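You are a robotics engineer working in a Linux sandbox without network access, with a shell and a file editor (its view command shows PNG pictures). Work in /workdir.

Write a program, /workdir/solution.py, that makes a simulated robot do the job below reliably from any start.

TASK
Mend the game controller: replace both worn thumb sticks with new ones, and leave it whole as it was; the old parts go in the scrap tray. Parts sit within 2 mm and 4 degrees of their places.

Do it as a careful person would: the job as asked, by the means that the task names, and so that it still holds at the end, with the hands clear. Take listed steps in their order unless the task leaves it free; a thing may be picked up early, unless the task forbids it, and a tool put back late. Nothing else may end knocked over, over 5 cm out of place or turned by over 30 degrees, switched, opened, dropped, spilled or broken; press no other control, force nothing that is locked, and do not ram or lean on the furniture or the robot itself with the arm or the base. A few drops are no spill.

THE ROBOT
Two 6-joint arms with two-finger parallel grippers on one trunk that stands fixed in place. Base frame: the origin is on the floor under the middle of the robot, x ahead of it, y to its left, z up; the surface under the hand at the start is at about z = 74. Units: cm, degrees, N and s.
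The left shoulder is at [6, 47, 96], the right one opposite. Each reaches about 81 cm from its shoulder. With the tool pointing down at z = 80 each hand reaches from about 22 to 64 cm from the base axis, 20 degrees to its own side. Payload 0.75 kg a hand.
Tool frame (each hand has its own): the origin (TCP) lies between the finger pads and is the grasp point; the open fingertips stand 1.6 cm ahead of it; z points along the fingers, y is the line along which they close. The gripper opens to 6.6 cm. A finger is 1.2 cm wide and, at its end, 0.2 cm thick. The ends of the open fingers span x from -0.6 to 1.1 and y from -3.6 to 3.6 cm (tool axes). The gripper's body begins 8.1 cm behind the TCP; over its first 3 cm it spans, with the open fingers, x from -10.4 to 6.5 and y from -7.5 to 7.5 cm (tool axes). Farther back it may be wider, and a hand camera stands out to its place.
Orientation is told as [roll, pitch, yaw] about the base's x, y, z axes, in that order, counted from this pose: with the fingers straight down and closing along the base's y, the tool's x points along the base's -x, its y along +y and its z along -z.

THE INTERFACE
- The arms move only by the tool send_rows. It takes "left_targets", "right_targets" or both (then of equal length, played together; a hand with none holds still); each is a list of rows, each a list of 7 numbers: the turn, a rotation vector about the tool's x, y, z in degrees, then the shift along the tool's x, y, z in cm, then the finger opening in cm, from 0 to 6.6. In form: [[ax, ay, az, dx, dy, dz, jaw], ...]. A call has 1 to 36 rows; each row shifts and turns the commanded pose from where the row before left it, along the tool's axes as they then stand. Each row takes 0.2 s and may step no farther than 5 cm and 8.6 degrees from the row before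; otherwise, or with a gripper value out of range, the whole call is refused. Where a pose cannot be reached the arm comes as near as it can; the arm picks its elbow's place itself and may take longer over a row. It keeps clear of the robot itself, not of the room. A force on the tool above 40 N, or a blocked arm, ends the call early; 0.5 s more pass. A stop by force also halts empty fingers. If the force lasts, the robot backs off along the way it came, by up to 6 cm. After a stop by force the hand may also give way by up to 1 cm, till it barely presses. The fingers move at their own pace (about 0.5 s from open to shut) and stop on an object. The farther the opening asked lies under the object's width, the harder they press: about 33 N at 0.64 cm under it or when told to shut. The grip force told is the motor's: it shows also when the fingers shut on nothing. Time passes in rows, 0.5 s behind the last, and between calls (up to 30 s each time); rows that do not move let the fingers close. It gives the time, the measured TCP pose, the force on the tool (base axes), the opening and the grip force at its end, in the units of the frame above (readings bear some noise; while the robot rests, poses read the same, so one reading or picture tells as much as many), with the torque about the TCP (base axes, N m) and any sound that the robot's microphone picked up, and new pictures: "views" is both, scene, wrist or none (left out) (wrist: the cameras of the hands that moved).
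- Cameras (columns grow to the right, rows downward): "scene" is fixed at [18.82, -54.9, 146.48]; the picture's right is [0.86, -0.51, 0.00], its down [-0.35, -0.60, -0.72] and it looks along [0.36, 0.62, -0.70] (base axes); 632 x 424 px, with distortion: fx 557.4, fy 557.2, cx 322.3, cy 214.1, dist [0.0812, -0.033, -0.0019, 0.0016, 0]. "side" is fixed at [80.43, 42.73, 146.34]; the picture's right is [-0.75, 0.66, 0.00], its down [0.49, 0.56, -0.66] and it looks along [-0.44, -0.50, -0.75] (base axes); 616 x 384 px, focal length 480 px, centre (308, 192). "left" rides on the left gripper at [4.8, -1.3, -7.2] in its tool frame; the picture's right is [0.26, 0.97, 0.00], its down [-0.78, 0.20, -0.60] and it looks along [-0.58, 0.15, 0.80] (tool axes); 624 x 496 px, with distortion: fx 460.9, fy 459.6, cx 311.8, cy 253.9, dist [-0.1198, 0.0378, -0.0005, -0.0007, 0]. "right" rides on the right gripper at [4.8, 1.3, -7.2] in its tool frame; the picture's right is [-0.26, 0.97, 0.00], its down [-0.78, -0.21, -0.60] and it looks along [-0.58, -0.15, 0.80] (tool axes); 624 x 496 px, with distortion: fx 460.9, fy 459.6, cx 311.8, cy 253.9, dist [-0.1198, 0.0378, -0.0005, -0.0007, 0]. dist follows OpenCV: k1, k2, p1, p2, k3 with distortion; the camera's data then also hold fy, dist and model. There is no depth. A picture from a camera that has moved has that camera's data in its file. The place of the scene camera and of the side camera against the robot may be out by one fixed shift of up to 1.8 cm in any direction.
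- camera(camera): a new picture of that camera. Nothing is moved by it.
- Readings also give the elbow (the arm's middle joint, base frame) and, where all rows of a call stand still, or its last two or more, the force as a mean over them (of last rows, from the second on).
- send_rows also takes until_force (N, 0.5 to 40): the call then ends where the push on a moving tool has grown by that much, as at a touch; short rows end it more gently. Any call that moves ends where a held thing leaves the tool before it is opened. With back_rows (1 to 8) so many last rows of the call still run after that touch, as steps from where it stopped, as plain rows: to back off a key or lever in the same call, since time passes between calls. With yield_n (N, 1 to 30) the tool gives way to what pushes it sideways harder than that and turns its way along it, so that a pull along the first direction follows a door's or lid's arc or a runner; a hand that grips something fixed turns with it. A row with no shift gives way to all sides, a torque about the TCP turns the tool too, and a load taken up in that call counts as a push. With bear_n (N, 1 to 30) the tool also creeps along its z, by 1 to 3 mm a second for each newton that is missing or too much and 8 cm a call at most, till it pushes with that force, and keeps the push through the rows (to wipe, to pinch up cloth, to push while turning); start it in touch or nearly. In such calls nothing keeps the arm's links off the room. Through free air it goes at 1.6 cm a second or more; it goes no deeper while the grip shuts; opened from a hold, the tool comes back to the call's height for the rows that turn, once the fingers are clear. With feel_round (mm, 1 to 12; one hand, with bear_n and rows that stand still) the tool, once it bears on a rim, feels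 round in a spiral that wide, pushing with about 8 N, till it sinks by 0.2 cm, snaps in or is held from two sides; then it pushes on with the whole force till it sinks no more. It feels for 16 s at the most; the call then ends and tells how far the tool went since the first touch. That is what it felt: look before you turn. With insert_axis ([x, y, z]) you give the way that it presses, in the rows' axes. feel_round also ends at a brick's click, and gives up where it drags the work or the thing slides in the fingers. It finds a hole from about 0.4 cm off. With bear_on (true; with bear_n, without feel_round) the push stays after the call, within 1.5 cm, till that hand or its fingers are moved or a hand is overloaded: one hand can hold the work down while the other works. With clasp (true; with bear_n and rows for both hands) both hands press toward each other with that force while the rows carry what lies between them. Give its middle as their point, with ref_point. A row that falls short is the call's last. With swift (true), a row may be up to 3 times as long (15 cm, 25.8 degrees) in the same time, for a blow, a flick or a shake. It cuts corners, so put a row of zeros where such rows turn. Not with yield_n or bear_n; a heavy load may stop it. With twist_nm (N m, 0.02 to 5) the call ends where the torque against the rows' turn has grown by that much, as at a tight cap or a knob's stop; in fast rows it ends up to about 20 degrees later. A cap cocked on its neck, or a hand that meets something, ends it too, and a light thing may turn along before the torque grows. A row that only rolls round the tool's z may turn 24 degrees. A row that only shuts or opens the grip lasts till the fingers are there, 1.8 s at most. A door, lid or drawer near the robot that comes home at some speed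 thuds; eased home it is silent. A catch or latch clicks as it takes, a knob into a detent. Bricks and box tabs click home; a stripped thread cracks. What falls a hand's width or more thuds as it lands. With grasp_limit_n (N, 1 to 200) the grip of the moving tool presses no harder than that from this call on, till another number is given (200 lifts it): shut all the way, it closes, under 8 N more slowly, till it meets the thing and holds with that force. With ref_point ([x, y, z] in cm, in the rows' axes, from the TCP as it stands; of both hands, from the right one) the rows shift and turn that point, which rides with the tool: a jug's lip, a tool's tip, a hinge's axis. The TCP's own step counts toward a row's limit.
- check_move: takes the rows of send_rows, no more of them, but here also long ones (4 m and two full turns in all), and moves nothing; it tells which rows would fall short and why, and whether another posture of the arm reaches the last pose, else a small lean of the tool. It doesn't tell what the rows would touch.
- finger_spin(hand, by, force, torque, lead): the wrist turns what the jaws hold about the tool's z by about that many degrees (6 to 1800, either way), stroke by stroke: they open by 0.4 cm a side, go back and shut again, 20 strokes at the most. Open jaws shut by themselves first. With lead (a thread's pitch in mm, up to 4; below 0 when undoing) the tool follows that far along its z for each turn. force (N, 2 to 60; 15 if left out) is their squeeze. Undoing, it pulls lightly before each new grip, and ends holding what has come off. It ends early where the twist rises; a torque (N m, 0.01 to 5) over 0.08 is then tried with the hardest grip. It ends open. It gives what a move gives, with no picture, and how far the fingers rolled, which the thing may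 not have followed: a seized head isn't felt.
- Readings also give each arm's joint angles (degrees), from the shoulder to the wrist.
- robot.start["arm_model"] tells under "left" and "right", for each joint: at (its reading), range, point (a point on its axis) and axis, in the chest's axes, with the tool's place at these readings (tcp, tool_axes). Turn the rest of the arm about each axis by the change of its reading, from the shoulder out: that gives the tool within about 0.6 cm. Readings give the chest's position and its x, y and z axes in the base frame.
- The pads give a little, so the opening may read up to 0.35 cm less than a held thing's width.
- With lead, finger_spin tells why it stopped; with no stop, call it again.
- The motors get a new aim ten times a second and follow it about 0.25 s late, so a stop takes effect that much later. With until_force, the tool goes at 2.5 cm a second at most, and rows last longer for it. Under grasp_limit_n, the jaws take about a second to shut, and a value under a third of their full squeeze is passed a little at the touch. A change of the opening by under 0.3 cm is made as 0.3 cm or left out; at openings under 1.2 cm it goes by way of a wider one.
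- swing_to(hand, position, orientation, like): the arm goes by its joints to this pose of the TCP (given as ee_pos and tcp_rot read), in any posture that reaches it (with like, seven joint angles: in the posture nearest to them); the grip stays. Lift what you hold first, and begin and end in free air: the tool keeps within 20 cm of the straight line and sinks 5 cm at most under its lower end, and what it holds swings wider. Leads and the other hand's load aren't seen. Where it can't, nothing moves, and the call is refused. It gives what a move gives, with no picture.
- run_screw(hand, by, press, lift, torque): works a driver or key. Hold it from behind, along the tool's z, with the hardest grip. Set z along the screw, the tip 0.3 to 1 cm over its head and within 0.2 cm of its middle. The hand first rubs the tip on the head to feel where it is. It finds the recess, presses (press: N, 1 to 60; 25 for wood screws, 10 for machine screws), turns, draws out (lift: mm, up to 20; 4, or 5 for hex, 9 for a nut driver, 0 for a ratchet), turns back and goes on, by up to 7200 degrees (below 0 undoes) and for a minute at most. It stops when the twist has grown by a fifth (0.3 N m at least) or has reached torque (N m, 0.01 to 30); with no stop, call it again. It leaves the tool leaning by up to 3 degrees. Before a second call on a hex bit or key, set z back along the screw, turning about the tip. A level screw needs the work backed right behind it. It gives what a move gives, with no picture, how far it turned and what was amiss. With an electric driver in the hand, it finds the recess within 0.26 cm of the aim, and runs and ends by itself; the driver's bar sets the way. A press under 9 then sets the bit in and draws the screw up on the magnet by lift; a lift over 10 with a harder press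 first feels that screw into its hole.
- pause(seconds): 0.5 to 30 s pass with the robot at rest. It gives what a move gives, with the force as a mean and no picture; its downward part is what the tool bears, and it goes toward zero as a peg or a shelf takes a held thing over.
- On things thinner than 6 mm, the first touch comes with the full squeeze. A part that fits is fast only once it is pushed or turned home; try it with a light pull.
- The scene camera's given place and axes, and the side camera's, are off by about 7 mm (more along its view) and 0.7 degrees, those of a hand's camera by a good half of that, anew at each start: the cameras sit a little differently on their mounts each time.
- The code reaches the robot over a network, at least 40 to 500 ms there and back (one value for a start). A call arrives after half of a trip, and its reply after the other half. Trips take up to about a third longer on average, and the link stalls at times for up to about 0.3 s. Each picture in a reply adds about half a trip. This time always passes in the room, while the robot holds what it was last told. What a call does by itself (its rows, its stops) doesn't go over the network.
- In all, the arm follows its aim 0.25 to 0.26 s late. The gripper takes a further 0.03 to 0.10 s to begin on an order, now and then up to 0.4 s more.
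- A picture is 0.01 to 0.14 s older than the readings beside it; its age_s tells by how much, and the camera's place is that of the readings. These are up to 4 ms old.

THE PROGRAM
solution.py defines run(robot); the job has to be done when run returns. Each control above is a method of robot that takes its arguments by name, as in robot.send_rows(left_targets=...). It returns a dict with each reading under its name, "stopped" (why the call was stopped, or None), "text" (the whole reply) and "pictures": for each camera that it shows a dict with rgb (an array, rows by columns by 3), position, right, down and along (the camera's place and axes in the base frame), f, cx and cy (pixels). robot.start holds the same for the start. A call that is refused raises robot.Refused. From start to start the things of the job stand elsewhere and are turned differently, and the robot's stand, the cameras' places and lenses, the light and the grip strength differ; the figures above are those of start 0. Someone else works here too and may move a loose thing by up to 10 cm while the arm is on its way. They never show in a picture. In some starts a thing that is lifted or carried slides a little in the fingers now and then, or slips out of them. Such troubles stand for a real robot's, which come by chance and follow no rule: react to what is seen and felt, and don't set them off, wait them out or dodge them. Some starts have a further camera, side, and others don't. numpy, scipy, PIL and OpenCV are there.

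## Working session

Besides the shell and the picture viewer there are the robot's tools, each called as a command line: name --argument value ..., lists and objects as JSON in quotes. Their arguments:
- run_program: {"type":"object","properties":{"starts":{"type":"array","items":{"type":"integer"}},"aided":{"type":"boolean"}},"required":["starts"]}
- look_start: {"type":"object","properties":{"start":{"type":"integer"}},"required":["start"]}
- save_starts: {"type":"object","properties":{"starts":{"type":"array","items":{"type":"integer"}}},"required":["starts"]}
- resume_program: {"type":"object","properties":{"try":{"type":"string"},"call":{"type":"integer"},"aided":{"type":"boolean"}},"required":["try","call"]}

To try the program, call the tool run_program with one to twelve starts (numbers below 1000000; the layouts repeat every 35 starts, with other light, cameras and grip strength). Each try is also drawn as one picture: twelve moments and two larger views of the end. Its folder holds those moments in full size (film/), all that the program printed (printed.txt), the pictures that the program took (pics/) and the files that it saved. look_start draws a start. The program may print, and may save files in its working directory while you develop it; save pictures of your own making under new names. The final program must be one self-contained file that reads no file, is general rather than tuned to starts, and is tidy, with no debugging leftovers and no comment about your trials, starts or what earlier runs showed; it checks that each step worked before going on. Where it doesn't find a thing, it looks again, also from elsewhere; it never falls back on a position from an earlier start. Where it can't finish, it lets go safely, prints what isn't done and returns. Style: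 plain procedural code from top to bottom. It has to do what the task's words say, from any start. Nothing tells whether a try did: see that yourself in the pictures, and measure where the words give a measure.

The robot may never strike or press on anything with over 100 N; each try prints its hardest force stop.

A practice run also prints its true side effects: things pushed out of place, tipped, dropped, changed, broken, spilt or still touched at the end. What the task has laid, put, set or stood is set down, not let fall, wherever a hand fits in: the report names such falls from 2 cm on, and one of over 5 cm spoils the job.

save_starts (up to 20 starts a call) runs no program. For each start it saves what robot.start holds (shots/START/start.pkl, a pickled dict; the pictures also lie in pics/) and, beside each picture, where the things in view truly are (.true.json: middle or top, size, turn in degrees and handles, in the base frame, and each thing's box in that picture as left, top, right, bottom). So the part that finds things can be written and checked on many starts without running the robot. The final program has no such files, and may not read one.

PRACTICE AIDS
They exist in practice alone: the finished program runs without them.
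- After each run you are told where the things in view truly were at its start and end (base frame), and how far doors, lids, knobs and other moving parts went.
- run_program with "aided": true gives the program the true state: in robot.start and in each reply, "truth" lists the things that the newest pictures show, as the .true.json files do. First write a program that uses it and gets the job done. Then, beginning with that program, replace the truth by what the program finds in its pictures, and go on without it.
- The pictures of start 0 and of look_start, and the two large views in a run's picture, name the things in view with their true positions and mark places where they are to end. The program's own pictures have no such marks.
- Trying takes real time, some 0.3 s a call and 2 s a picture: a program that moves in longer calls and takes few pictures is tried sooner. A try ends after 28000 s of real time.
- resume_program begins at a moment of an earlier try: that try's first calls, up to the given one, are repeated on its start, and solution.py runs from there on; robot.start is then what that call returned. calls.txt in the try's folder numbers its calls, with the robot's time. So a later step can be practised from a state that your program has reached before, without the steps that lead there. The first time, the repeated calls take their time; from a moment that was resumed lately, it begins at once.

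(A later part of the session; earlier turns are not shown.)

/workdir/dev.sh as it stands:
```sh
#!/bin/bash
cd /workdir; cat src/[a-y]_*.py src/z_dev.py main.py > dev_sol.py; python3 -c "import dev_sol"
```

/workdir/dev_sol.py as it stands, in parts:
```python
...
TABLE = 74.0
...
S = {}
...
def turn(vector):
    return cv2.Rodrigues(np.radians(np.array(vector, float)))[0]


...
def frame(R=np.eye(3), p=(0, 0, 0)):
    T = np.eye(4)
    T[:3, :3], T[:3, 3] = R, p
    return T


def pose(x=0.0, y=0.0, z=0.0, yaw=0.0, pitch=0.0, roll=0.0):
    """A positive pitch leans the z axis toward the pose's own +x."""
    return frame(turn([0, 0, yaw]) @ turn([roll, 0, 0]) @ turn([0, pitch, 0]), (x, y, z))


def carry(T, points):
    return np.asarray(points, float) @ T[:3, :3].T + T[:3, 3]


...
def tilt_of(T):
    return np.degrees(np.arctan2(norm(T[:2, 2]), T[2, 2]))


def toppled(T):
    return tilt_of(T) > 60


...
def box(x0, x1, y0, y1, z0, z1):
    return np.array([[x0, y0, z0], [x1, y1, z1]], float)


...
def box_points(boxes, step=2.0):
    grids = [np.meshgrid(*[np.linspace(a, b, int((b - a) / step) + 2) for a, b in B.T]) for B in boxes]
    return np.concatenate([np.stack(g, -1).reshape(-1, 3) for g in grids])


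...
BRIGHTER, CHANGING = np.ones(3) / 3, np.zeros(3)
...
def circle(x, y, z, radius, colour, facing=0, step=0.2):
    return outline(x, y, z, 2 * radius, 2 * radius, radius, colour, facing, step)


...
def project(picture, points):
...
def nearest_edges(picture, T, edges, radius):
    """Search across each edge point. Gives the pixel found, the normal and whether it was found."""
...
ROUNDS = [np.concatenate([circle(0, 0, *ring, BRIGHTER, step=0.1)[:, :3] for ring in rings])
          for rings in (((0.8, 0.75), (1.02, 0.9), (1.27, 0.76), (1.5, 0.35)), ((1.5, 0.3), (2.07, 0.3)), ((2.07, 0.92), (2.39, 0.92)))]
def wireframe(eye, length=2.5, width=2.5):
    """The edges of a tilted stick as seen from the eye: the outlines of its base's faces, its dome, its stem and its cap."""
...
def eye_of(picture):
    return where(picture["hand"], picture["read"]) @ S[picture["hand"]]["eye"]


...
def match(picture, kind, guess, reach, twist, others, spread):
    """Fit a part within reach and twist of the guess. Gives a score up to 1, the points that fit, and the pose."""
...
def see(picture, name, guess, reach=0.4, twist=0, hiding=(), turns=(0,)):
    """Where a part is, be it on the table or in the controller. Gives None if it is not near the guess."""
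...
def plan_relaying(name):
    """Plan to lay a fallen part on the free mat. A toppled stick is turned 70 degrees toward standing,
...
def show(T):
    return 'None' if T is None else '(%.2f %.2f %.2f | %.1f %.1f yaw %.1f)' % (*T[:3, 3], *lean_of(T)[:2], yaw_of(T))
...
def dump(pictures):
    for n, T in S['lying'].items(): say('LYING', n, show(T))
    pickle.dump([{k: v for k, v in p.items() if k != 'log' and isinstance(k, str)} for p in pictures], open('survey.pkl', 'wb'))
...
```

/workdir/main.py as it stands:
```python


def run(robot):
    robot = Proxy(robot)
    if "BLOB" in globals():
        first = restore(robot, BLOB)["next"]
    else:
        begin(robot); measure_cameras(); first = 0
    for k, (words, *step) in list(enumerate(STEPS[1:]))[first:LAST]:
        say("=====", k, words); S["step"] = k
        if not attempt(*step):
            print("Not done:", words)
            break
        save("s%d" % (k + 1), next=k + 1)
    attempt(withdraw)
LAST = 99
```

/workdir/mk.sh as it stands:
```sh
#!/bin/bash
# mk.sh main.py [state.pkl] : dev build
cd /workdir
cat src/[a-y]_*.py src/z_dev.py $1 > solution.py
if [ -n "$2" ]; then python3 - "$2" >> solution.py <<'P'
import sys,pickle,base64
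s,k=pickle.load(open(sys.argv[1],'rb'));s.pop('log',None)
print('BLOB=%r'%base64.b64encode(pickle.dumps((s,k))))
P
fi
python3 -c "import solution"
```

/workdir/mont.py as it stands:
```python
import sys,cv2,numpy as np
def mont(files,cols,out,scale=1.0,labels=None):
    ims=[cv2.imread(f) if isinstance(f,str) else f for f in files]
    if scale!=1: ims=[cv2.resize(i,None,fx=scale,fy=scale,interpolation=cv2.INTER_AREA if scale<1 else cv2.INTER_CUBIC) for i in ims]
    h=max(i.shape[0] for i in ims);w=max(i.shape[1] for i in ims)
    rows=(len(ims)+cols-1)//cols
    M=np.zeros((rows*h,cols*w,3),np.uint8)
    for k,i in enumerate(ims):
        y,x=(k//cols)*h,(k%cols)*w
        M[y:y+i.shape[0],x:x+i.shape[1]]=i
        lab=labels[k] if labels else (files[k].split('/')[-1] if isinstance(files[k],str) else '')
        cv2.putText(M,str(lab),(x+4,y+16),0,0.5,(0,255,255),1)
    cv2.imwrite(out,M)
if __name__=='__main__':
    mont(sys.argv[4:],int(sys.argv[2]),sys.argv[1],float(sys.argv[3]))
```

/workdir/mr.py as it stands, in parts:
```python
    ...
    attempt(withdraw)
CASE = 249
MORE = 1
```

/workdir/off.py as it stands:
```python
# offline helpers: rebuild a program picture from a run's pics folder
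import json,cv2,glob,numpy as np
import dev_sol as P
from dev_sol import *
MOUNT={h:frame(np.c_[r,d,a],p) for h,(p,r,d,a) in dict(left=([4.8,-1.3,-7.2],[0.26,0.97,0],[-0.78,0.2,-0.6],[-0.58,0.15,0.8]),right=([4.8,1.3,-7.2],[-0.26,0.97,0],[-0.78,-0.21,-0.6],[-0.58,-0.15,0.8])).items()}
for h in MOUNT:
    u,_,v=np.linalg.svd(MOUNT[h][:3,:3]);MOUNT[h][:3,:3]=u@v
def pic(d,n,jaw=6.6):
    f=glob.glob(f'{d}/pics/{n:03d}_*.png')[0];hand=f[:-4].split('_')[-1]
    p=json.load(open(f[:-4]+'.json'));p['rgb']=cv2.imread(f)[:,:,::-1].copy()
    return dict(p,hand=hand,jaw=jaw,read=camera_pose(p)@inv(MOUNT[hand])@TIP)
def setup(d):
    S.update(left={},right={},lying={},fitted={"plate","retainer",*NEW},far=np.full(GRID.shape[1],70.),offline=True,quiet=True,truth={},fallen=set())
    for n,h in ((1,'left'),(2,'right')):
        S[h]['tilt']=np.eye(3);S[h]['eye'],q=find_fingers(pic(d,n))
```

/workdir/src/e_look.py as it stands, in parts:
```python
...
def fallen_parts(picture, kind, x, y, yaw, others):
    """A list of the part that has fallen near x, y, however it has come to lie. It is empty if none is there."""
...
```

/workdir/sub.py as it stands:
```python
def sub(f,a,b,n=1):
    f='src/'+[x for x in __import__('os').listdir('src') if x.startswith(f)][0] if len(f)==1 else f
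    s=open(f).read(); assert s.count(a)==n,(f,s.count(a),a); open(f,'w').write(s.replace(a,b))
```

```bash
cd /workdir && cat > t62.py <<'E'
import sys,pickle,glob,time,re
from dev_sol import *
import dev_sol as P
from mont import mont
def draw(p,T):
    Tc=inv(eye_of(p))@T;c=project(p,carry(Tc,[(0,0,1.2)]))[0].astype(int)
    E=P.wireframe(inv(Tc)[:3,3])
    r=int(2.6*460/norm(Tc[:3,3]));z=360/(2*r+1)
    im=cv2.getRectSubPix(p['rgb'][:,:,::-1].copy(),(2*r+1,2*r+1),(float(c[0]),float(c[1])))
    im=cv2.resize(cv2.convertScaleAbs(im,alpha=130/np.median(im)),(360,360),interpolation=cv2.INTER_CUBIC)
    q,n,ok=nearest_edges(p,Tc,E,3);uv=project(p,carry(Tc,E[:,:3]));ok&=norm(q-uv,axis=1)<1.2
    for (u,v),g in zip((uv-c+r+0.5)*z,ok): cv2.circle(im,(int(u),int(v)),2,(0,255,0) if g else (0,0,255),-1)
    return im
def load(d,k):
    s,_=pickle.load(open(sorted(glob.glob(d+'/s[0-9]*.pkl'))[0],'rb'));S.update(s);S.update(offline=True,quiet=True,truth={},tries=1)
    pic,eye,a,fitted,tr=pickle.load(open(f'{d}/fallen{k:02d}.pkl','rb'))
    S['fitted']=fitted;h=pic['hand']
    S[h]['tilt']=(eye@inv(S[h]['eye']))[:3,:3]@pic['read'][:3,:3].T
    l=[x for x in open(d+'/log.txt') if 'FALLEN' in x][k-1]
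    v=list(map(float,re.findall(r'-?\d+\.\d+',l)))
    return pic,a,v[0],frame(turn([v[4],v[5],0])@turn([0,0,v[6]]),v[1:4])
if __name__=='__main__':
    for k in (1,3,14):
        p,a,sc,T=load('runs/068_start249',k);e=eye_of(p)[:3,3]
        for dz in (0,0.5,1,1.5,2):
            G=T.copy();G[:3,3]+=(e-T[:3,3])*dz/(e[2]-T[2,3])
            m=match(p,'worn',G,0,0,[],None);print(k,dz,'%.2f'%m[0],m[1],show(m[2]))
        print('board',show(see(p,'controller',S['lying']['controller'],2.5,4)))
E
python3 t62.py
```

```text
1 0 0.66 67 (41.08 1.42 75.55 | -99.0 20.1 yaw 77.5)
1 0.5 0.67 68 (41.11 1.52 76.04 | -99.1 19.7 yaw 77.7)
1 1 0.67 70 (41.22 1.59 76.51 | -98.8 21.2 yaw 76.8)
1 1.5 0.70 71 (41.16 1.67 76.87 | -98.9 20.4 yaw 77.3)
1 2 0.68 69 (41.20 1.72 77.24 | -99.0 20.1 yaw 77.5)
board (41.20 -0.41 74.77 | 1.2 0.2 yaw -103.4)
3 0 0.64 72 (41.51 1.46 75.45 | -98.6 22.3 yaw 78.2)
3 0.5 0.64 72 (41.43 1.58 75.87 | -98.5 22.6 yaw 78.0)
3 1 0.68 76 (41.32 1.76 76.42 | -98.8 21.5 yaw 78.8)
3 1.5 0.60 67 (41.18 1.97 77.06 | -99.0 20.4 yaw 79.5)
3 2 0.56 63 (41.12 2.08 77.47 | -98.8 21.2 yaw 79.0)
board (41.07 0.47 73.86 | -0.2 -0.3 yaw -103.4)
14 0 0.73 75 (41.20 1.43 75.76 | -98.7 20.6 yaw 79.3)
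14 0.5 0.72 74 (41.22 1.51 76.20 | -98.6 21.4 yaw 78.8)
14 1 0.73 75 (41.24 1.59 76.59 | -98.4 22.1 yaw 78.3)
14 1.5 0.72 74 (41.25 1.64 76.90 | -98.4 22.3 yaw 78.1)
14 2 0.72 74 (41.27 1.71 77.34 | -98.4 22.6 yaw 78.0)
board (41.30 -0.42 74.80 | 1.1 0.2 yaw -103.3)
```

```bash
cd /workdir && grep -H FALLEN runs/06[01]_start*/log.txt | cut -c6-120; cat > t63.py <<'E'
from t62 import *
ims=[];labs=[]
for d,ks in (('runs/068_start249',(1,3,14)),):
    for k in ks:
        p,a,sc,T=load(d,k);e=eye_of(p)[:3,3]
        G=T.copy();G[:3,3]+=(e-T[:3,3])*1.3/(e[2]-T[2,3])
        m=match(p,a[0],G,0,0,[],None);ims.append(draw(p,m[2]));labs.append('%d %.2f'%(k,m[0]))
for d in sorted(glob.glob('runs/06[01]_start*')):
    for k in range(1,len(glob.glob(d+'/fallen*'))+1):
        p,a,sc,T=load(d,k)
        if toppled(T) and sc>0.6:
            m=match(p,a[0],T,0,0,[],None);ims.append(draw(p,m[2]));labs.append('%s %d %.2f'%(d[-3:],k,m[0]))
mont(ims,4,'v/a.png',1,labs)
E
python3 t63.py
```

```text
060_start143/log.txt:   FALLEN new 0.82 (35.70 0.73 75.44 | -9.6 -100.4 yaw 175.8)
060_start143/log.txt:   FALLEN new 0.91 (35.57 0.85 75.18 | -11.0 -100.2 yaw 174.8)
060_start143/log.txt:   FALLEN new 0.89 (35.57 0.87 75.18 | -10.2 -100.3 yaw 175.4)
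060_start143/log.txt:   FALLEN new 0.90 (38.85 -4.96 75.54 | -0.1 -100.9 yaw 180.0)
060_start143/log.txt:   FALLEN new 0.97 (37.95 -2.78 74.88 | 1.3 0.0 yaw 20.9)
061_start140/log.txt:   FALLEN new 0.85 (43.81 -3.21 73.62 | -3.3 4.0 yaw 72.1)
061_start141/log.txt:   FALLEN new 0.79 (51.56 6.29 73.45 | 2.4 1.4 yaw 22.6)
061_start141/log.txt:   FALLEN new 0.96 (49.03 4.68 75.44 | -0.7 0.1 yaw 47.6)
061_start144/log.txt:   FALLEN new 0.82 (41.94 -3.38 75.51 | -24.7 -97.7 yaw 167.6)
061_start144/log.txt:   FALLEN new 0.85 (42.55 -4.70 74.86 | 100.7 6.0 yaw -87.0)
061_start144/log.txt:   FALLEN new 0.00 (0.00 0.00 0.00 | -0.0 0.0 yaw 0.0)
061_start144/log.txt:   FALLEN new 0.95 (46.75 -10.06 75.21 | 100.6 7.2 yaw -84.0)
061_start144/log.txt:   FALLEN new 0.87 (31.47 -7.37 73.97 | -4.0 1.6 yaw 2.1)
061_start144/log.txt:   FALLEN new 0.82 (46.43 -0.01 75.16 | 70.7 -71.8 yaw -133.9)
061_start144/log.txt:   FALLEN new 0.97 (40.60 -6.25 75.43 | -0.7 1.3 yaw 62.6)
061_start146/log.txt:   FALLEN new 0.84 (48.32 19.74 75.72 | 91.6 -42.6 yaw -114.0)
061_start146/log.txt:   FALLEN new 0.99 (31.61 7.52 74.86 | 1.1 1.3 yaw -6.7)
```

View /workdir/v/a.png

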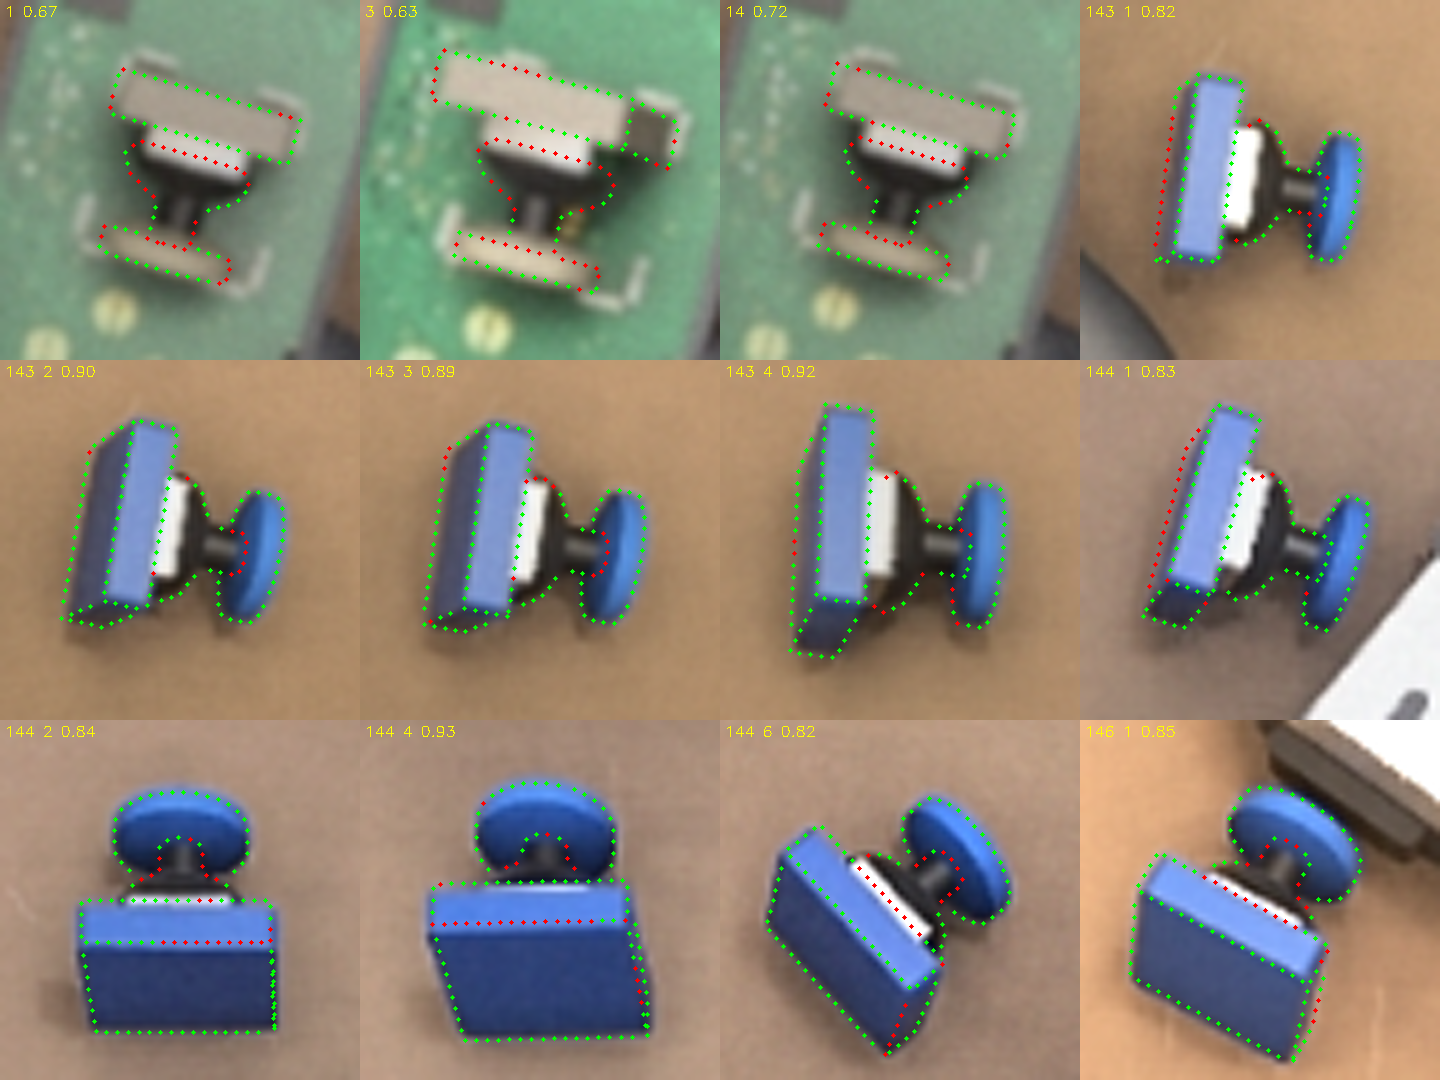

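```bash
cd /workdir && cat > t64.py <<'E'
from t62 import *
import copy
ex=[]
def add(p,kind,T):
    ex.append((p,kind,T,copy.deepcopy(S[p['hand']])))
for k in (1,3,14):
    p,a,sc,T=load('runs/068_start249',k);e=eye_of(p)[:3,3];T[:3,3]+=(e-T[:3,3])*1.1/(e[2]-T[2,3]);add(p,a[0],T)
for d in sorted(glob.glob('runs/06[01]_start*')):
    for k in range(1,len(glob.glob(d+'/fallen*'))+1):
        p,a,sc,T=load(d,k)
        if toppled(T) and sc>0.6: add(p,a[0],T)
import off
off.setup('runs/059_start242')
for n,x,y in ((393,38,-13),(395,40,-19),(398,33,-15),(466,36,-12)):
    p=off.pic('runs/059_start242',n);r=fallen_parts(p,'worn',x,y,0,[]);add(p,'worn',r[0])
for e in ex:
    for k in [k for k in e[0] if k=='log' or not isinstance(k,str)]: del e[0][k]
pickle.dump(ex,open('ex.pkl','wb'))
E
time python3 t64.py
cat > t65.py <<'E'
from t62 import *
ex=pickle.load(open('ex.pkl','rb'));S.update(offline=True,quiet=True,truth={},fitted=set())
def scores(v):
    z0,r0,z1,r1,z2,r2,rs,c0,c1,rc=v
    P.ROUNDS=[np.concatenate([circle(0,0,*ring,BRIGHTER,step=0.1)[:,:3] for ring in rings]) for rings in (((z0,r0),(z1,r1),(z2,r2)),((z2,rs),(c0,rs)),((c0,rc),(c1,rc)))]
    out=[]
    for p,kind,T,arm in ex:
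        S[p['hand']]=arm;out.append(match(p,kind,T,0,0,[],None)[0])
    return np.array(out)
if __name__=='__main__':
    S.update(left=ex[0][3],right=ex[0][3])
    out=[]
    for p,kind,T,arm in ex:
        S[p['hand']]=arm;out.append(match(p,kind,T,0,0,[],None)[0])
    print('old',np.array(out),np.mean(out))
    v=np.array([0.97,0.88,1.27,0.74,1.5,0.35,0.28,2.07,2.39,0.92]);b=scores(v);print(b,b.mean())
    for i in range(10):
        for d in (0.05,-0.05):
            w=v.copy();w[i]+=d;s=scores(w)
            if s.mean()>b.mean()+0.003: v,b=w,s;print(v,b,b.mean(),flush=True);break
E
time python3 t65.py
```

```text
old [0.66 0.69 0.72 0.82 0.9  0.89 0.92 0.83 0.84 0.93 0.82 0.85 0.93 0.91 0.83 0.83] 0.8341889002088252
[0.8  0.76 0.83 0.73 0.9  0.88 0.88 0.74 0.84 0.95 0.85 0.83 0.93 0.9  0.79 0.85] 0.842020138356219
[0.97 0.88 1.27 0.74 1.5  0.35 0.33 2.07 2.39 0.92] [0.84 0.76 0.82 0.76 0.91 0.91 0.9  0.76 0.84 0.96 0.85 0.84 0.93 0.88 0.81 0.85] 0.8514307083004158
[0.97 0.88 1.27 0.74 1.5  0.35 0.33 2.02 2.39 0.92] [0.81 0.82 0.82 0.74 0.92 0.9  0.85 0.74 0.86 0.96 0.85 0.84 0.95 0.91 0.85 0.88] 0.855876299883783
[0.97 0.88 1.27 0.74 1.5  0.35 0.33 2.02 2.44 0.92] [0.84 0.85 0.84 0.75 0.93 0.89 0.83 0.72 0.84 0.96 0.87 0.84 0.93 0.91 0.83 0.91] 0.8599072209435035
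[0.97 0.88 1.27 0.74 1.5  0.35 0.33 2.02 2.44 0.87] [0.88 0.83 0.84 0.74 0.92 0.9  0.84 0.72 0.86 0.97 0.89 0.86 0.94 0.91 0.84 0.9 ] 0.8647854775760291
real	0m15.066s
user	0m9.914s
sys	0m0.199s

real	0m55.689s
user	0m33.211s
sys	0m0.164s
```

```bash
cd /workdir && cat > t66.py <<'E'
from t65 import *
S.update(left=ex[0][3],right=ex[0][3])
scores([0.97,0.88,1.27,0.74,1.5,0.35,0.33,2.04,2.42,0.9])
ims=[];labs=[]
for p,kind,T,arm in ex:
    S[p['hand']]=arm;m=match(p,kind,T,0,0,[],None);ims.append(draw(p,m[2]));labs.append('%.2f'%m[0])
mont(ims,4,'v/a.png',1,labs)
E
python3 t66.py
```

```text
(no output)
```

View /workdir/v/a.png

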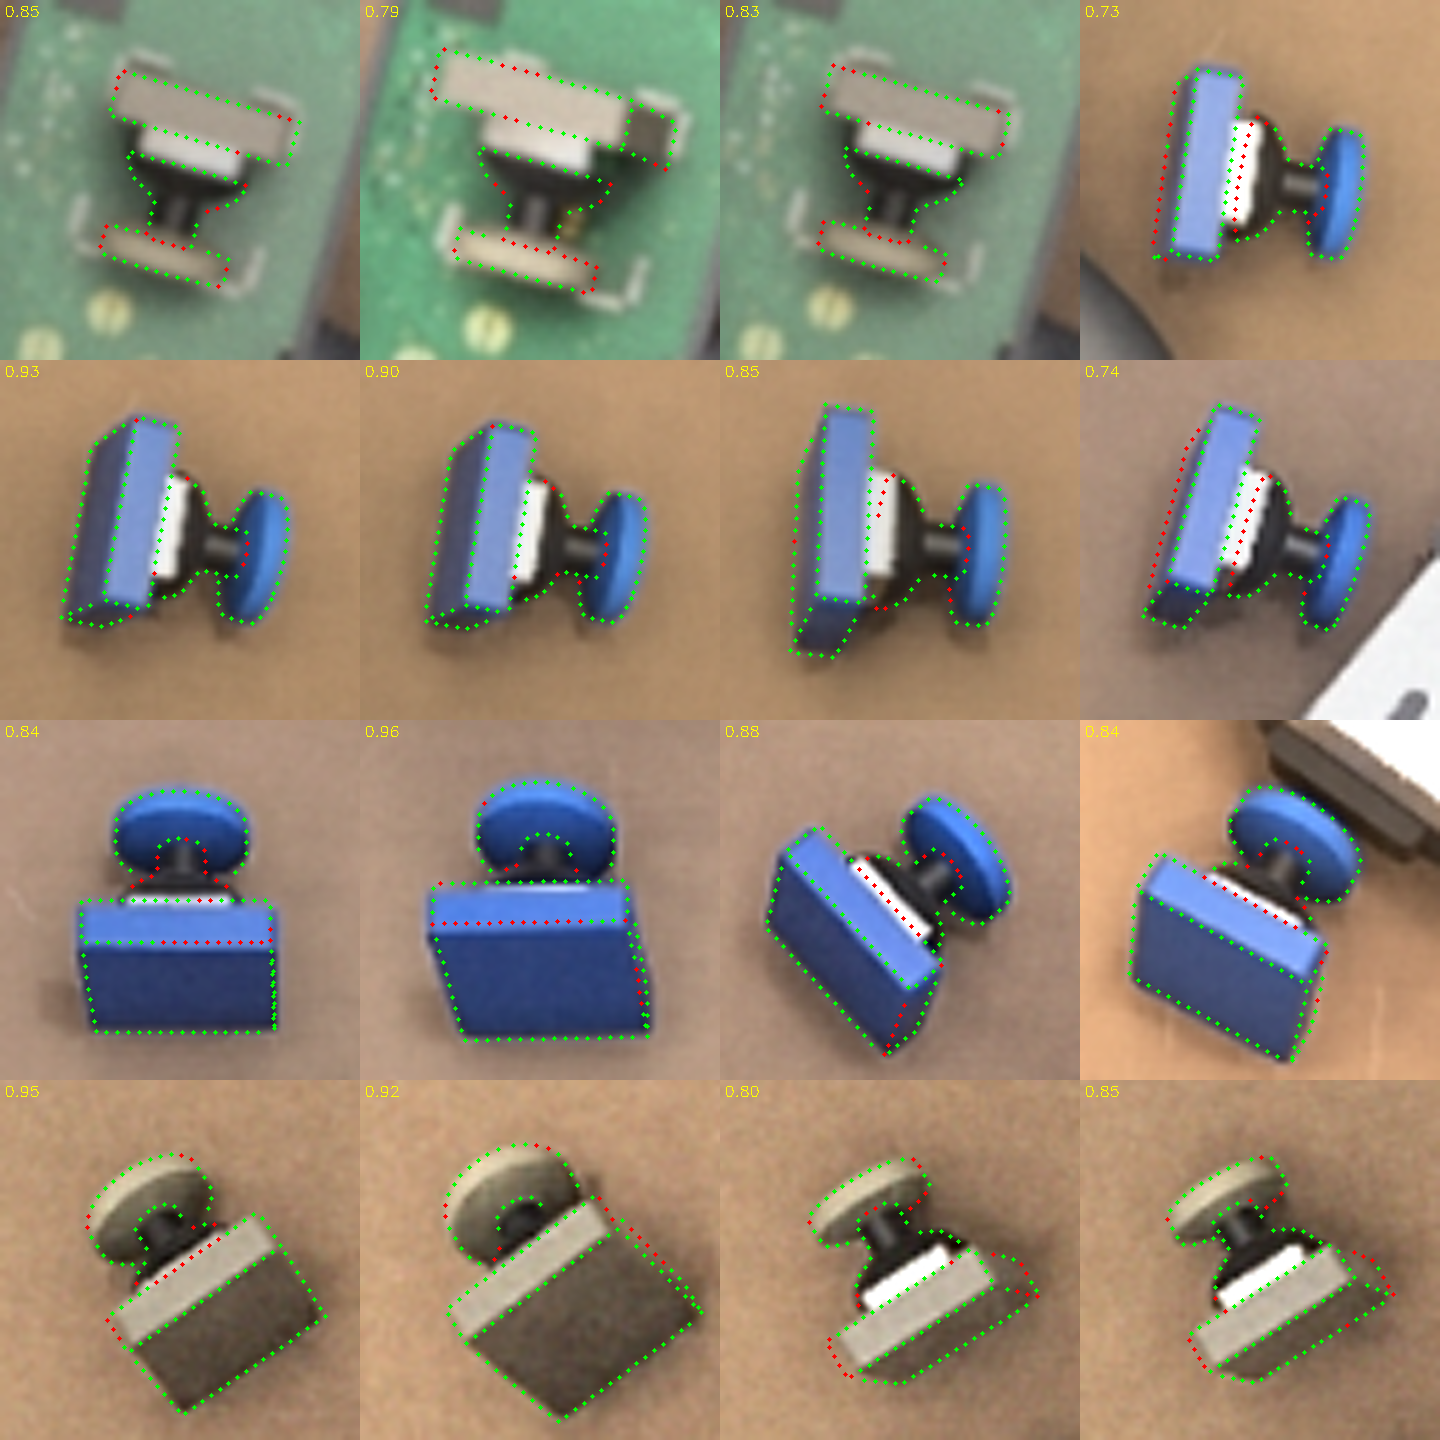

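```bash
cd /workdir && python3 - <<'E'
from sub import sub
sub('c', '''for rings in (((0.8, 0.75), (1.02, 0.9), (1.27, 0.76), (1.5, 0.35)), ((1.5, 0.3), (2.07, 0.3)), ((2.07, 0.92), (2.39, 0.92)))]''',
'''for rings in (((0.97, 0.88), (1.27, 0.74), (1.5, 0.35)), ((1.5, 0.33), (2.04, 0.33)), ((2.04, 0.9), (2.42, 0.9)))]''')
sub('c', '''the outlines of its base's faces, its dome, its stem and its cap."""''', '''the outlines of the faces of its base and collar, its dome, stem and cap."""''')
sub('c', '''    base = box(-length / 2, length / 2, -width / 2, width / 2, -0.07, 0.55)
    corners = box_points([base], 3)
    faces = [corners[corners[:, k] == side] for k in range(3) for side in base[:, k] if (eye[k] - side) * side > 0]
    pieces = [(face, 0.25, CHANGING) for face in faces] + list(zip(ROUNDS, (1.1, 1.8, 2.2), (BRIGHTER, BRIGHTER, CHANGING)))
''', '''    pieces = []
    for B in (box(-length / 2, length / 2, -width / 2, width / 2, -0.07, 0.55), box(-0.73, 0.73, -0.73, 0.73, 0.55, 0.95)):
        corners = box_points([B], 3)
        pieces += [(corners[corners[:, k] == side], B[:, 2].mean(), CHANGING)
                   for k in range(3) for side, outward in zip(B[:, k], (-1, 1)) if (eye[k] - side) * outward > 0]
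    pieces += zip(ROUNDS, (1.1, 1.8, 2.2), (BRIGHTER, BRIGHTER, CHANGING))
''')
sub('e', '''    kinds = ("worn", "worn on board") if kind == "worn" and "plate" not in S["fitted"] else (kind,)
    return max((match(picture, kind, guess, *search) for kind in kinds for guess in guesses), key=lambda m: m[0])
''', '''    options = [(kind, guess) for guess in guesses]
    if kind == "worn" and "plate" not in S["fitted"]:
        options += [("worn on board", guess) for guess in guesses if tilt_of(guess) <= 18]
    return max((match(picture, *option, *search) for option in options), key=lambda m: m[0])
''')
sub('e', '''    guesses = []
    for count, attitudes in ((2, [pose(z=z, yaw=a) for z in (1.2, 3.2) for a in range(0, 90, 15)]),
                             (1, [pose(z=3, yaw=a, pitch=25) @ pose(yaw=b) for a in range(0, 360, 60) for b in (0, 30, 60)]),
                             (4, [pose(z=1.2, yaw=a, pitch=101) for a in range(0, 360, 12)]),
                             (2, [pose(z=2.6, yaw=a, pitch=101) for a in range(0, 360, 12)]),
                             (1, [pose(z=1.2, yaw=a, pitch=180) for a in range(40, 130, 12)])):
''', '''    guesses = []
    on_controller = np.all(abs(carry(inv(S["lying"]["controller"]), spot)[:2]) < (7, 2.9))
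    rest = 1.2 + on_controller * (2.5 if "plate" in S["fitted"] else 1.4)
    for count, attitudes in ((2, [pose(z=z, yaw=a) for z in (1.2, 3.2) for a in range(0, 90, 15)]),
                             (1, [pose(z=3, yaw=a, pitch=25) @ pose(yaw=b) for a in range(0, 360, 60) for b in (0, 30, 60)]),
                             (4, [pose(z=rest, yaw=a, pitch=101) for a in range(0, 360, 12)]),
                             (1, [pose(z=rest, yaw=a, pitch=180) for a in range(40, 130, 12)])):
''')
E
./dev.sh; cat > t66.py <<'E'
from t65 import *
S.update(left=ex[0][3],right=ex[0][3])
ims=[];labs=[]
for p,kind,T,arm in ex:
    S[p['hand']]=arm;m=match(p,kind,T,0,0,[],None);ims.append(draw(p,m[2]));labs.append('%.2f'%m[0])
mont(ims,4,'v/a.png',1,labs);print(labs,np.mean(list(map(float,labs))))
E
python3 t66.py; cat t53.py | head -20
```

```text
['0.85', '0.82', '0.84', '0.85', '0.95', '0.95', '0.93', '0.84', '0.84', '0.96', '0.89', '0.86', '0.95', '0.92', '0.87', '0.87'] 0.886875
from off import *
from mont import mont
import pickle
def crop(p,eye,X,z=4,r=45):
    c=project(p,carry(inv(eye),[X]))[0]
    im=cv2.getRectSubPix(p['rgb'][:,:,::-1].copy(),(2*r+1,2*r+1),(float(c[0]),float(c[1])))
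    return cv2.resize(cv2.convertScaleAbs(im,alpha=140/np.median(im)),(364,364),interpolation=cv2.INTER_CUBIC)
if __name__=='__main__':
    ims=[]
    d='runs/059_start242';setup(d)
    for n in (393,395,398,466):
        p=pic(d,n);ims.append(crop(p,eye_of(p),(36.2,-16.9,75.1)))
    for f,X,r in (('037_start129/fallen03',(49.3,4.8,75.1),45),('037_start129/fallen04',(49.8,3.9,75.1),45),('037_start129/fallen04',(49.2,8.5,75.1),45),('037_start129/fallen45',(57.6,25.5,75.1),45),('036_start124/fall_10_1',(53.9,24,75.1),70),('036_start124/fall_9_2',(53.9,24,75.1),70),('036_start124/fall_3_1',(41.2,17.5,75.3),70),('036_start124/fall_3_2',(41.2,17.5,75.3),70)):
        p,eye,*_=pickle.load(open(f'runs/{f}.pkl','rb'));ims.append(crop(p,eye,X,r=r))
    mont(ims,4,'v/a.png')
```

View /workdir/v/a.png

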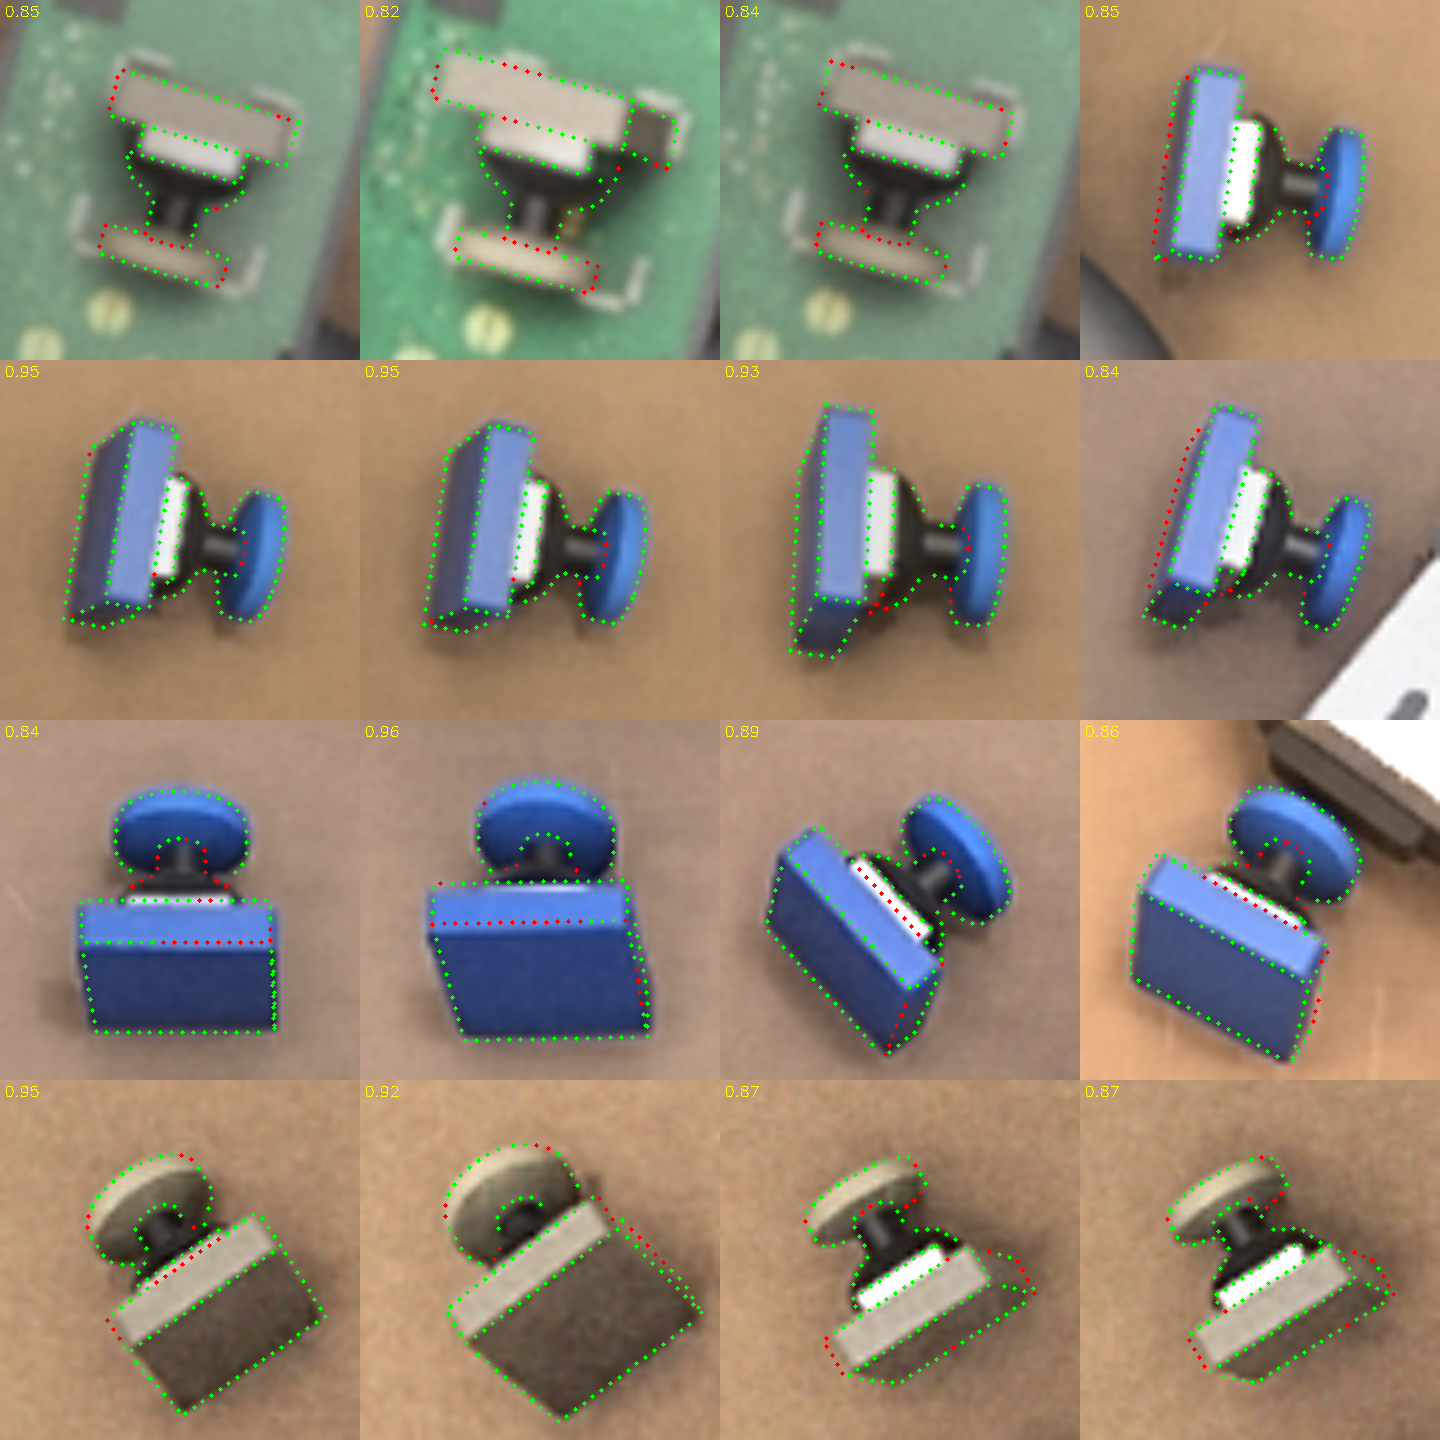

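```bash
cd /workdir && python3 - <<'E'
from sub import sub
sub('e', '''    guesses = []
    on_controller = np.all(abs(carry(inv(S["lying"]["controller"]), spot)[:2]) < (7, 2.9))
    rest = 1.2 + on_controller * (2.5 if "plate" in S["fitted"] else 1.4)
''', '''    guesses, rest, W = [], 1.2, S["lying"]["controller"]
    if np.all(abs(carry(inv(W), spot)[:2]) < (7, 2.9)):
        rest = W[2, 3] - TABLE + (4 if "plate" in S["fitted"] else 2.9)
''')
E
./dev.sh; cat > t67.py <<'E'
from t62 import *
d='runs/068_start249'
for k in map(int,sys.argv[1:]):
    p,a,sc,T=load(d,k);t=time.time();S['lying']['controller']=pose(41.2,-0.4,74.6,-103.4)
    r=fallen_parts(p,*a);sc2,T,_=S['last'];print(k,'was %.2f now %.2f'%(sc,sc2),show(T),len(r),'%.0fs'%(time.time()-t),flush=True)
    if r:
        S['lying']['worn 2']=T;S['holding']=False;t=time.time();plan,v=plan_relaying('worn 2');print('   plan',v,plan and (plan[0],show(T@plan[1]),show(plan[2])),'%.0fs'%(time.time()-t))
E
python3 t67.py 1 2 4 6 8 11 > o1.txt & python3 t67.py 3 14 5 7 10 12 > o2.txt; wait; cat o1.txt o2.txt
```

```text
1 was 0.68 now 0.81 (41.20 1.78 77.47 | -98.5 22.1 yaw 78.4) 1 6s
   plan 0.5 ('left', '(41.20 1.82 77.14 | -33.9 8.6 yaw 77.5)', '(38.00 13.00 77.47 | -26.8 15.5 yaw 60.0)') 2s
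2 was 0.61 now 0.72 (41.41 1.74 77.44 | -98.9 20.6 yaw 77.2) 1 13s
   plan 0.5 ('left', '(41.43 1.78 77.10 | -34.5 6.1 yaw 78.1)', '(36.50 13.00 77.44 | -0.0 31.0 yaw 0.0)') 2s
4 was 0.53 now 0.60 (41.67 -4.57 78.66 | -134.7 -119.4 yaw -176.7) 0 5s
6 was 0.58 now 0.53 (50.12 15.18 75.95 | -19.5 9.9 yaw 79.7) 0 14s
8 was 0.57 now 0.58 (68.25 -2.70 76.08 | -24.3 -19.7 yaw 158.1) 0 11s
11 was 0.72 now 0.70 (44.14 -11.59 76.32 | 163.1 76.0 yaw 138.4) 0 8s
3 was 0.67 now 0.75 (41.10 2.06 77.44 | -98.5 22.5 yaw 78.1) 1 6s
   plan 0.5 ('left', '(41.11 2.10 77.10 | -33.9 8.7 yaw 77.2)', '(36.50 13.00 77.44 | -0.0 31.0 yaw 0.0)') 2s
14 was 0.72 now 0.83 (41.27 1.71 77.39 | -99.0 19.7 yaw 77.7) 1 6s
   plan 0.5 ('left', '(41.29 1.76 77.05 | -34.5 5.9 yaw 78.6)', '(36.50 13.00 77.39 | -0.0 31.0 yaw 0.0)') 2s
5 was 0.53 now 0.49 (40.74 -4.95 76.14 | -23.4 -12.3 yaw 177.5) 0 2s
7 was 0.49 now 0.47 (50.27 -15.33 75.99 | 15.6 -5.7 yaw -88.0) 0 9s
10 was 0.55 now 0.52 (66.33 10.70 75.89 | -20.5 -15.0 yaw 160.0) 0 9s
12 was 0.57 now 0.50 (38.00 38.72 76.16 | -29.4 -3.3 yaw -178.3) 0 12s
```

```bash
cd /workdir && ./mk.sh mr.py
```

```text
(no output)
```

resume_program --try "062_start249" --call 480 --aided true

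```text
start 249: the program ran to its end; ended at 971 s after 73 calls; force stops 0; side effects: none; picture: runs/069_start249/film.png
truly, at the start (base frame, cm): game controller middle [36.1, 3.0, 75.1], turned -129.0 degrees; new thumb stick middle [50.2, 9.2, 75.3], turned 103.0 degrees; new thumb stick middle [39.1, -11.0, 75.3], turned -33.0 degrees; stick retainer middle [37.7, 1.7, 75.7], turned -129.0 degrees; controller faceplate middle [37.9, 1.5, 76.1], turned -129.0 degrees; worn thumb stick middle [39.1, 3.5, 76.6], turned -129.0 degrees; worn thumb stick middle [36.3, -0.1, 76.6], turned -129.0 degrees; scrap top [43.8, -22.0, 74.4], turned -90.0 degrees; scrap tray middle [43.8, -22.0, 75.4], turned -90.0 degrees; controller leaflet middle [65.9, -5.6, 87.3], turned -91.0 degrees; cloth tray middle [36.8, -45.0, 75.1], turned -90.0 degrees; phone frame middle [27.6, 41.0, 75.4], turned -90.0 degrees
truly, at the end (base frame, cm): game controller middle [38.9, 0.5, 75.1], turned -104.0 degrees; new thumb stick middle [50.2, 9.2, 75.3], turned 103.0 degrees; new thumb stick middle [27.2, 7.3, 75.3], turned -131.0 degrees; stick retainer middle [51.8, 17.2, 74.4], turned -103.0 degrees; controller faceplate middle [44.1, 17.1, 74.6], turned -103.0 degrees; worn thumb stick middle [36.5, 13.1, 75.3], turned 171.0 degrees; worn thumb stick middle [48.7, 0.7, 75.3], turned -87.0 degrees; scrap top [43.8, -22.0, 74.4], turned -90.0 degrees; flat battery middle [36.8, 41.0, 75.4], turned -90.0 degrees; phone frame middle [27.6, 41.0, 75.4], turned -90.0 degrees; large parts rest middle [36.8, 41.0, 74.9], turned -90.0 degrees; cloth tray middle [36.8, -45.0, 75.1], turned -90.0 degrees; phone back shell middle [46.0, 41.0, 75.5], turned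 -90.0 degrees; scrap tray middle [43.8, -22.0, 75.4], turned -90.0 degrees; phone leaflet middle [64.7, 61.5, 87.3], turned -90.0 degrees
Trouble: the worn 2 has left its seat.
```

```bash
cd /workdir && grep -n "SEAT\|FALLEN\|TROUBLE\|SHIFT\|GRASPED" runs/069_start249/log.txt | cut -c1-200; sed -i 's/^CASE = 249/CASE = 259/' mr.py; ./mk.sh mr.py
```

```text
62:SEAT worn 2 None
63:TROUBLE the worn 2 has left its seat
94:   FALLEN worn 0.88 (41.04 1.74 76.91 | -98.6 21.5 yaw 76.5)
98:SHIFT worn 2 left (0.32 0.00 0.11 | -0.0 -65.9 yaw 0.0) (41.04 1.74 76.91 | -98.6 21.5 yaw 76.5) -> (36.50 13.00 76.91 | -0.0 30.9 yaw 0.0) 0.5
108:   GRASPED worn 2 2.28 (0.14 -0.15 0.15 | -0.4 -65.9 yaw -0.4)
139:   FALLEN worn 0.92 (36.21 13.20 74.34 | -0.4 -0.8 yaw -7.5)
```

resume_program --try "062_start259" --call 280 --aided true

```text
start 259: the program ran to its end; ended at 494 s after 35 calls; force stops 0; side effects: none; picture: runs/070_start259/film.png
truly, at the start (base frame, cm): game controller middle [48.5, 15.0, 75.1], turned -61.0 degrees; new thumb stick middle [56.5, 27.7, 75.3], turned 156.0 degrees; new thumb stick middle [57.7, 32.8, 75.3], turned -177.0 degrees; stick retainer middle [50.4, 16.0, 75.7], turned -61.0 degrees; controller faceplate middle [50.6, 16.1, 76.1], turned -61.0 degrees; worn thumb stick middle [49.2, 18.0, 76.6], turned -61.0 degrees; worn thumb stick middle [51.5, 14.0, 76.6], turned -61.0 degrees; scrap top [58.8, -12.0, 74.4], turned -90.0 degrees; phone frame middle [42.6, 51.0, 75.4], turned -90.0 degrees; flat battery middle [51.8, 51.0, 75.4], turned -90.0 degrees; large parts rest middle [51.8, 51.0, 74.9], turned -90.0 degrees; phone back shell middle [61.0, 51.0, 75.5], turned -90.0 degrees; scrap tray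 middle [58.8, -12.0, 75.4], turned -90.0 degrees
truly, at the end (base frame, cm): game controller middle [47.2, 14.8, 75.1], turned -86.0 degrees; new thumb stick middle [49.1, 17.2, 76.6], turned 95.0 degrees; new thumb stick middle [49.4, 12.6, 76.6], turned -86.0 degrees; stick retainer middle [72.7, 27.4, 74.4], turned -73.0 degrees; controller faceplate middle [45.4, 32.1, 74.6], turned -171.0 degrees; worn thumb stick middle [59.8, 14.8, 75.3], turned -72.0 degrees; worn thumb stick middle [56.6, 8.5, 75.3], turned -73.0 degrees; scrap top [58.8, -12.0, 74.4], turned -90.0 degrees; cloth tray middle [51.8, -35.0, 75.1], turned -90.0 degrees; phone frame middle [42.6, 51.0, 75.4], turned -90.0 degrees; flat battery middle [51.8, 51.0, 75.4], turned -90.0 degrees; large parts rest middle [51.8, 51.0, 74.9], turned -90.0 degrees; phone back shell middle [61.0, 51.0, 75.5], turned -90.0 degrees; scrap tray middle [58.8, -12.0, 75.4], turned -90.0 degrees
Trouble: there is no way to move the retainer.
Trouble: there is no way to move the retainer.
Trouble: there is no way to move the retainer.
Trouble: there is no way to move the retainer.
Trouble: there is no way to move the retainer.
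Trouble: there is no way to move the retainer.
Trouble: there is no way to move the retainer.
Trouble: there is no way to move the retainer.
Trouble: there is no way to move the retainer.
Trouble: there is no way to move the retainer.
Not done: put the retainer on
```

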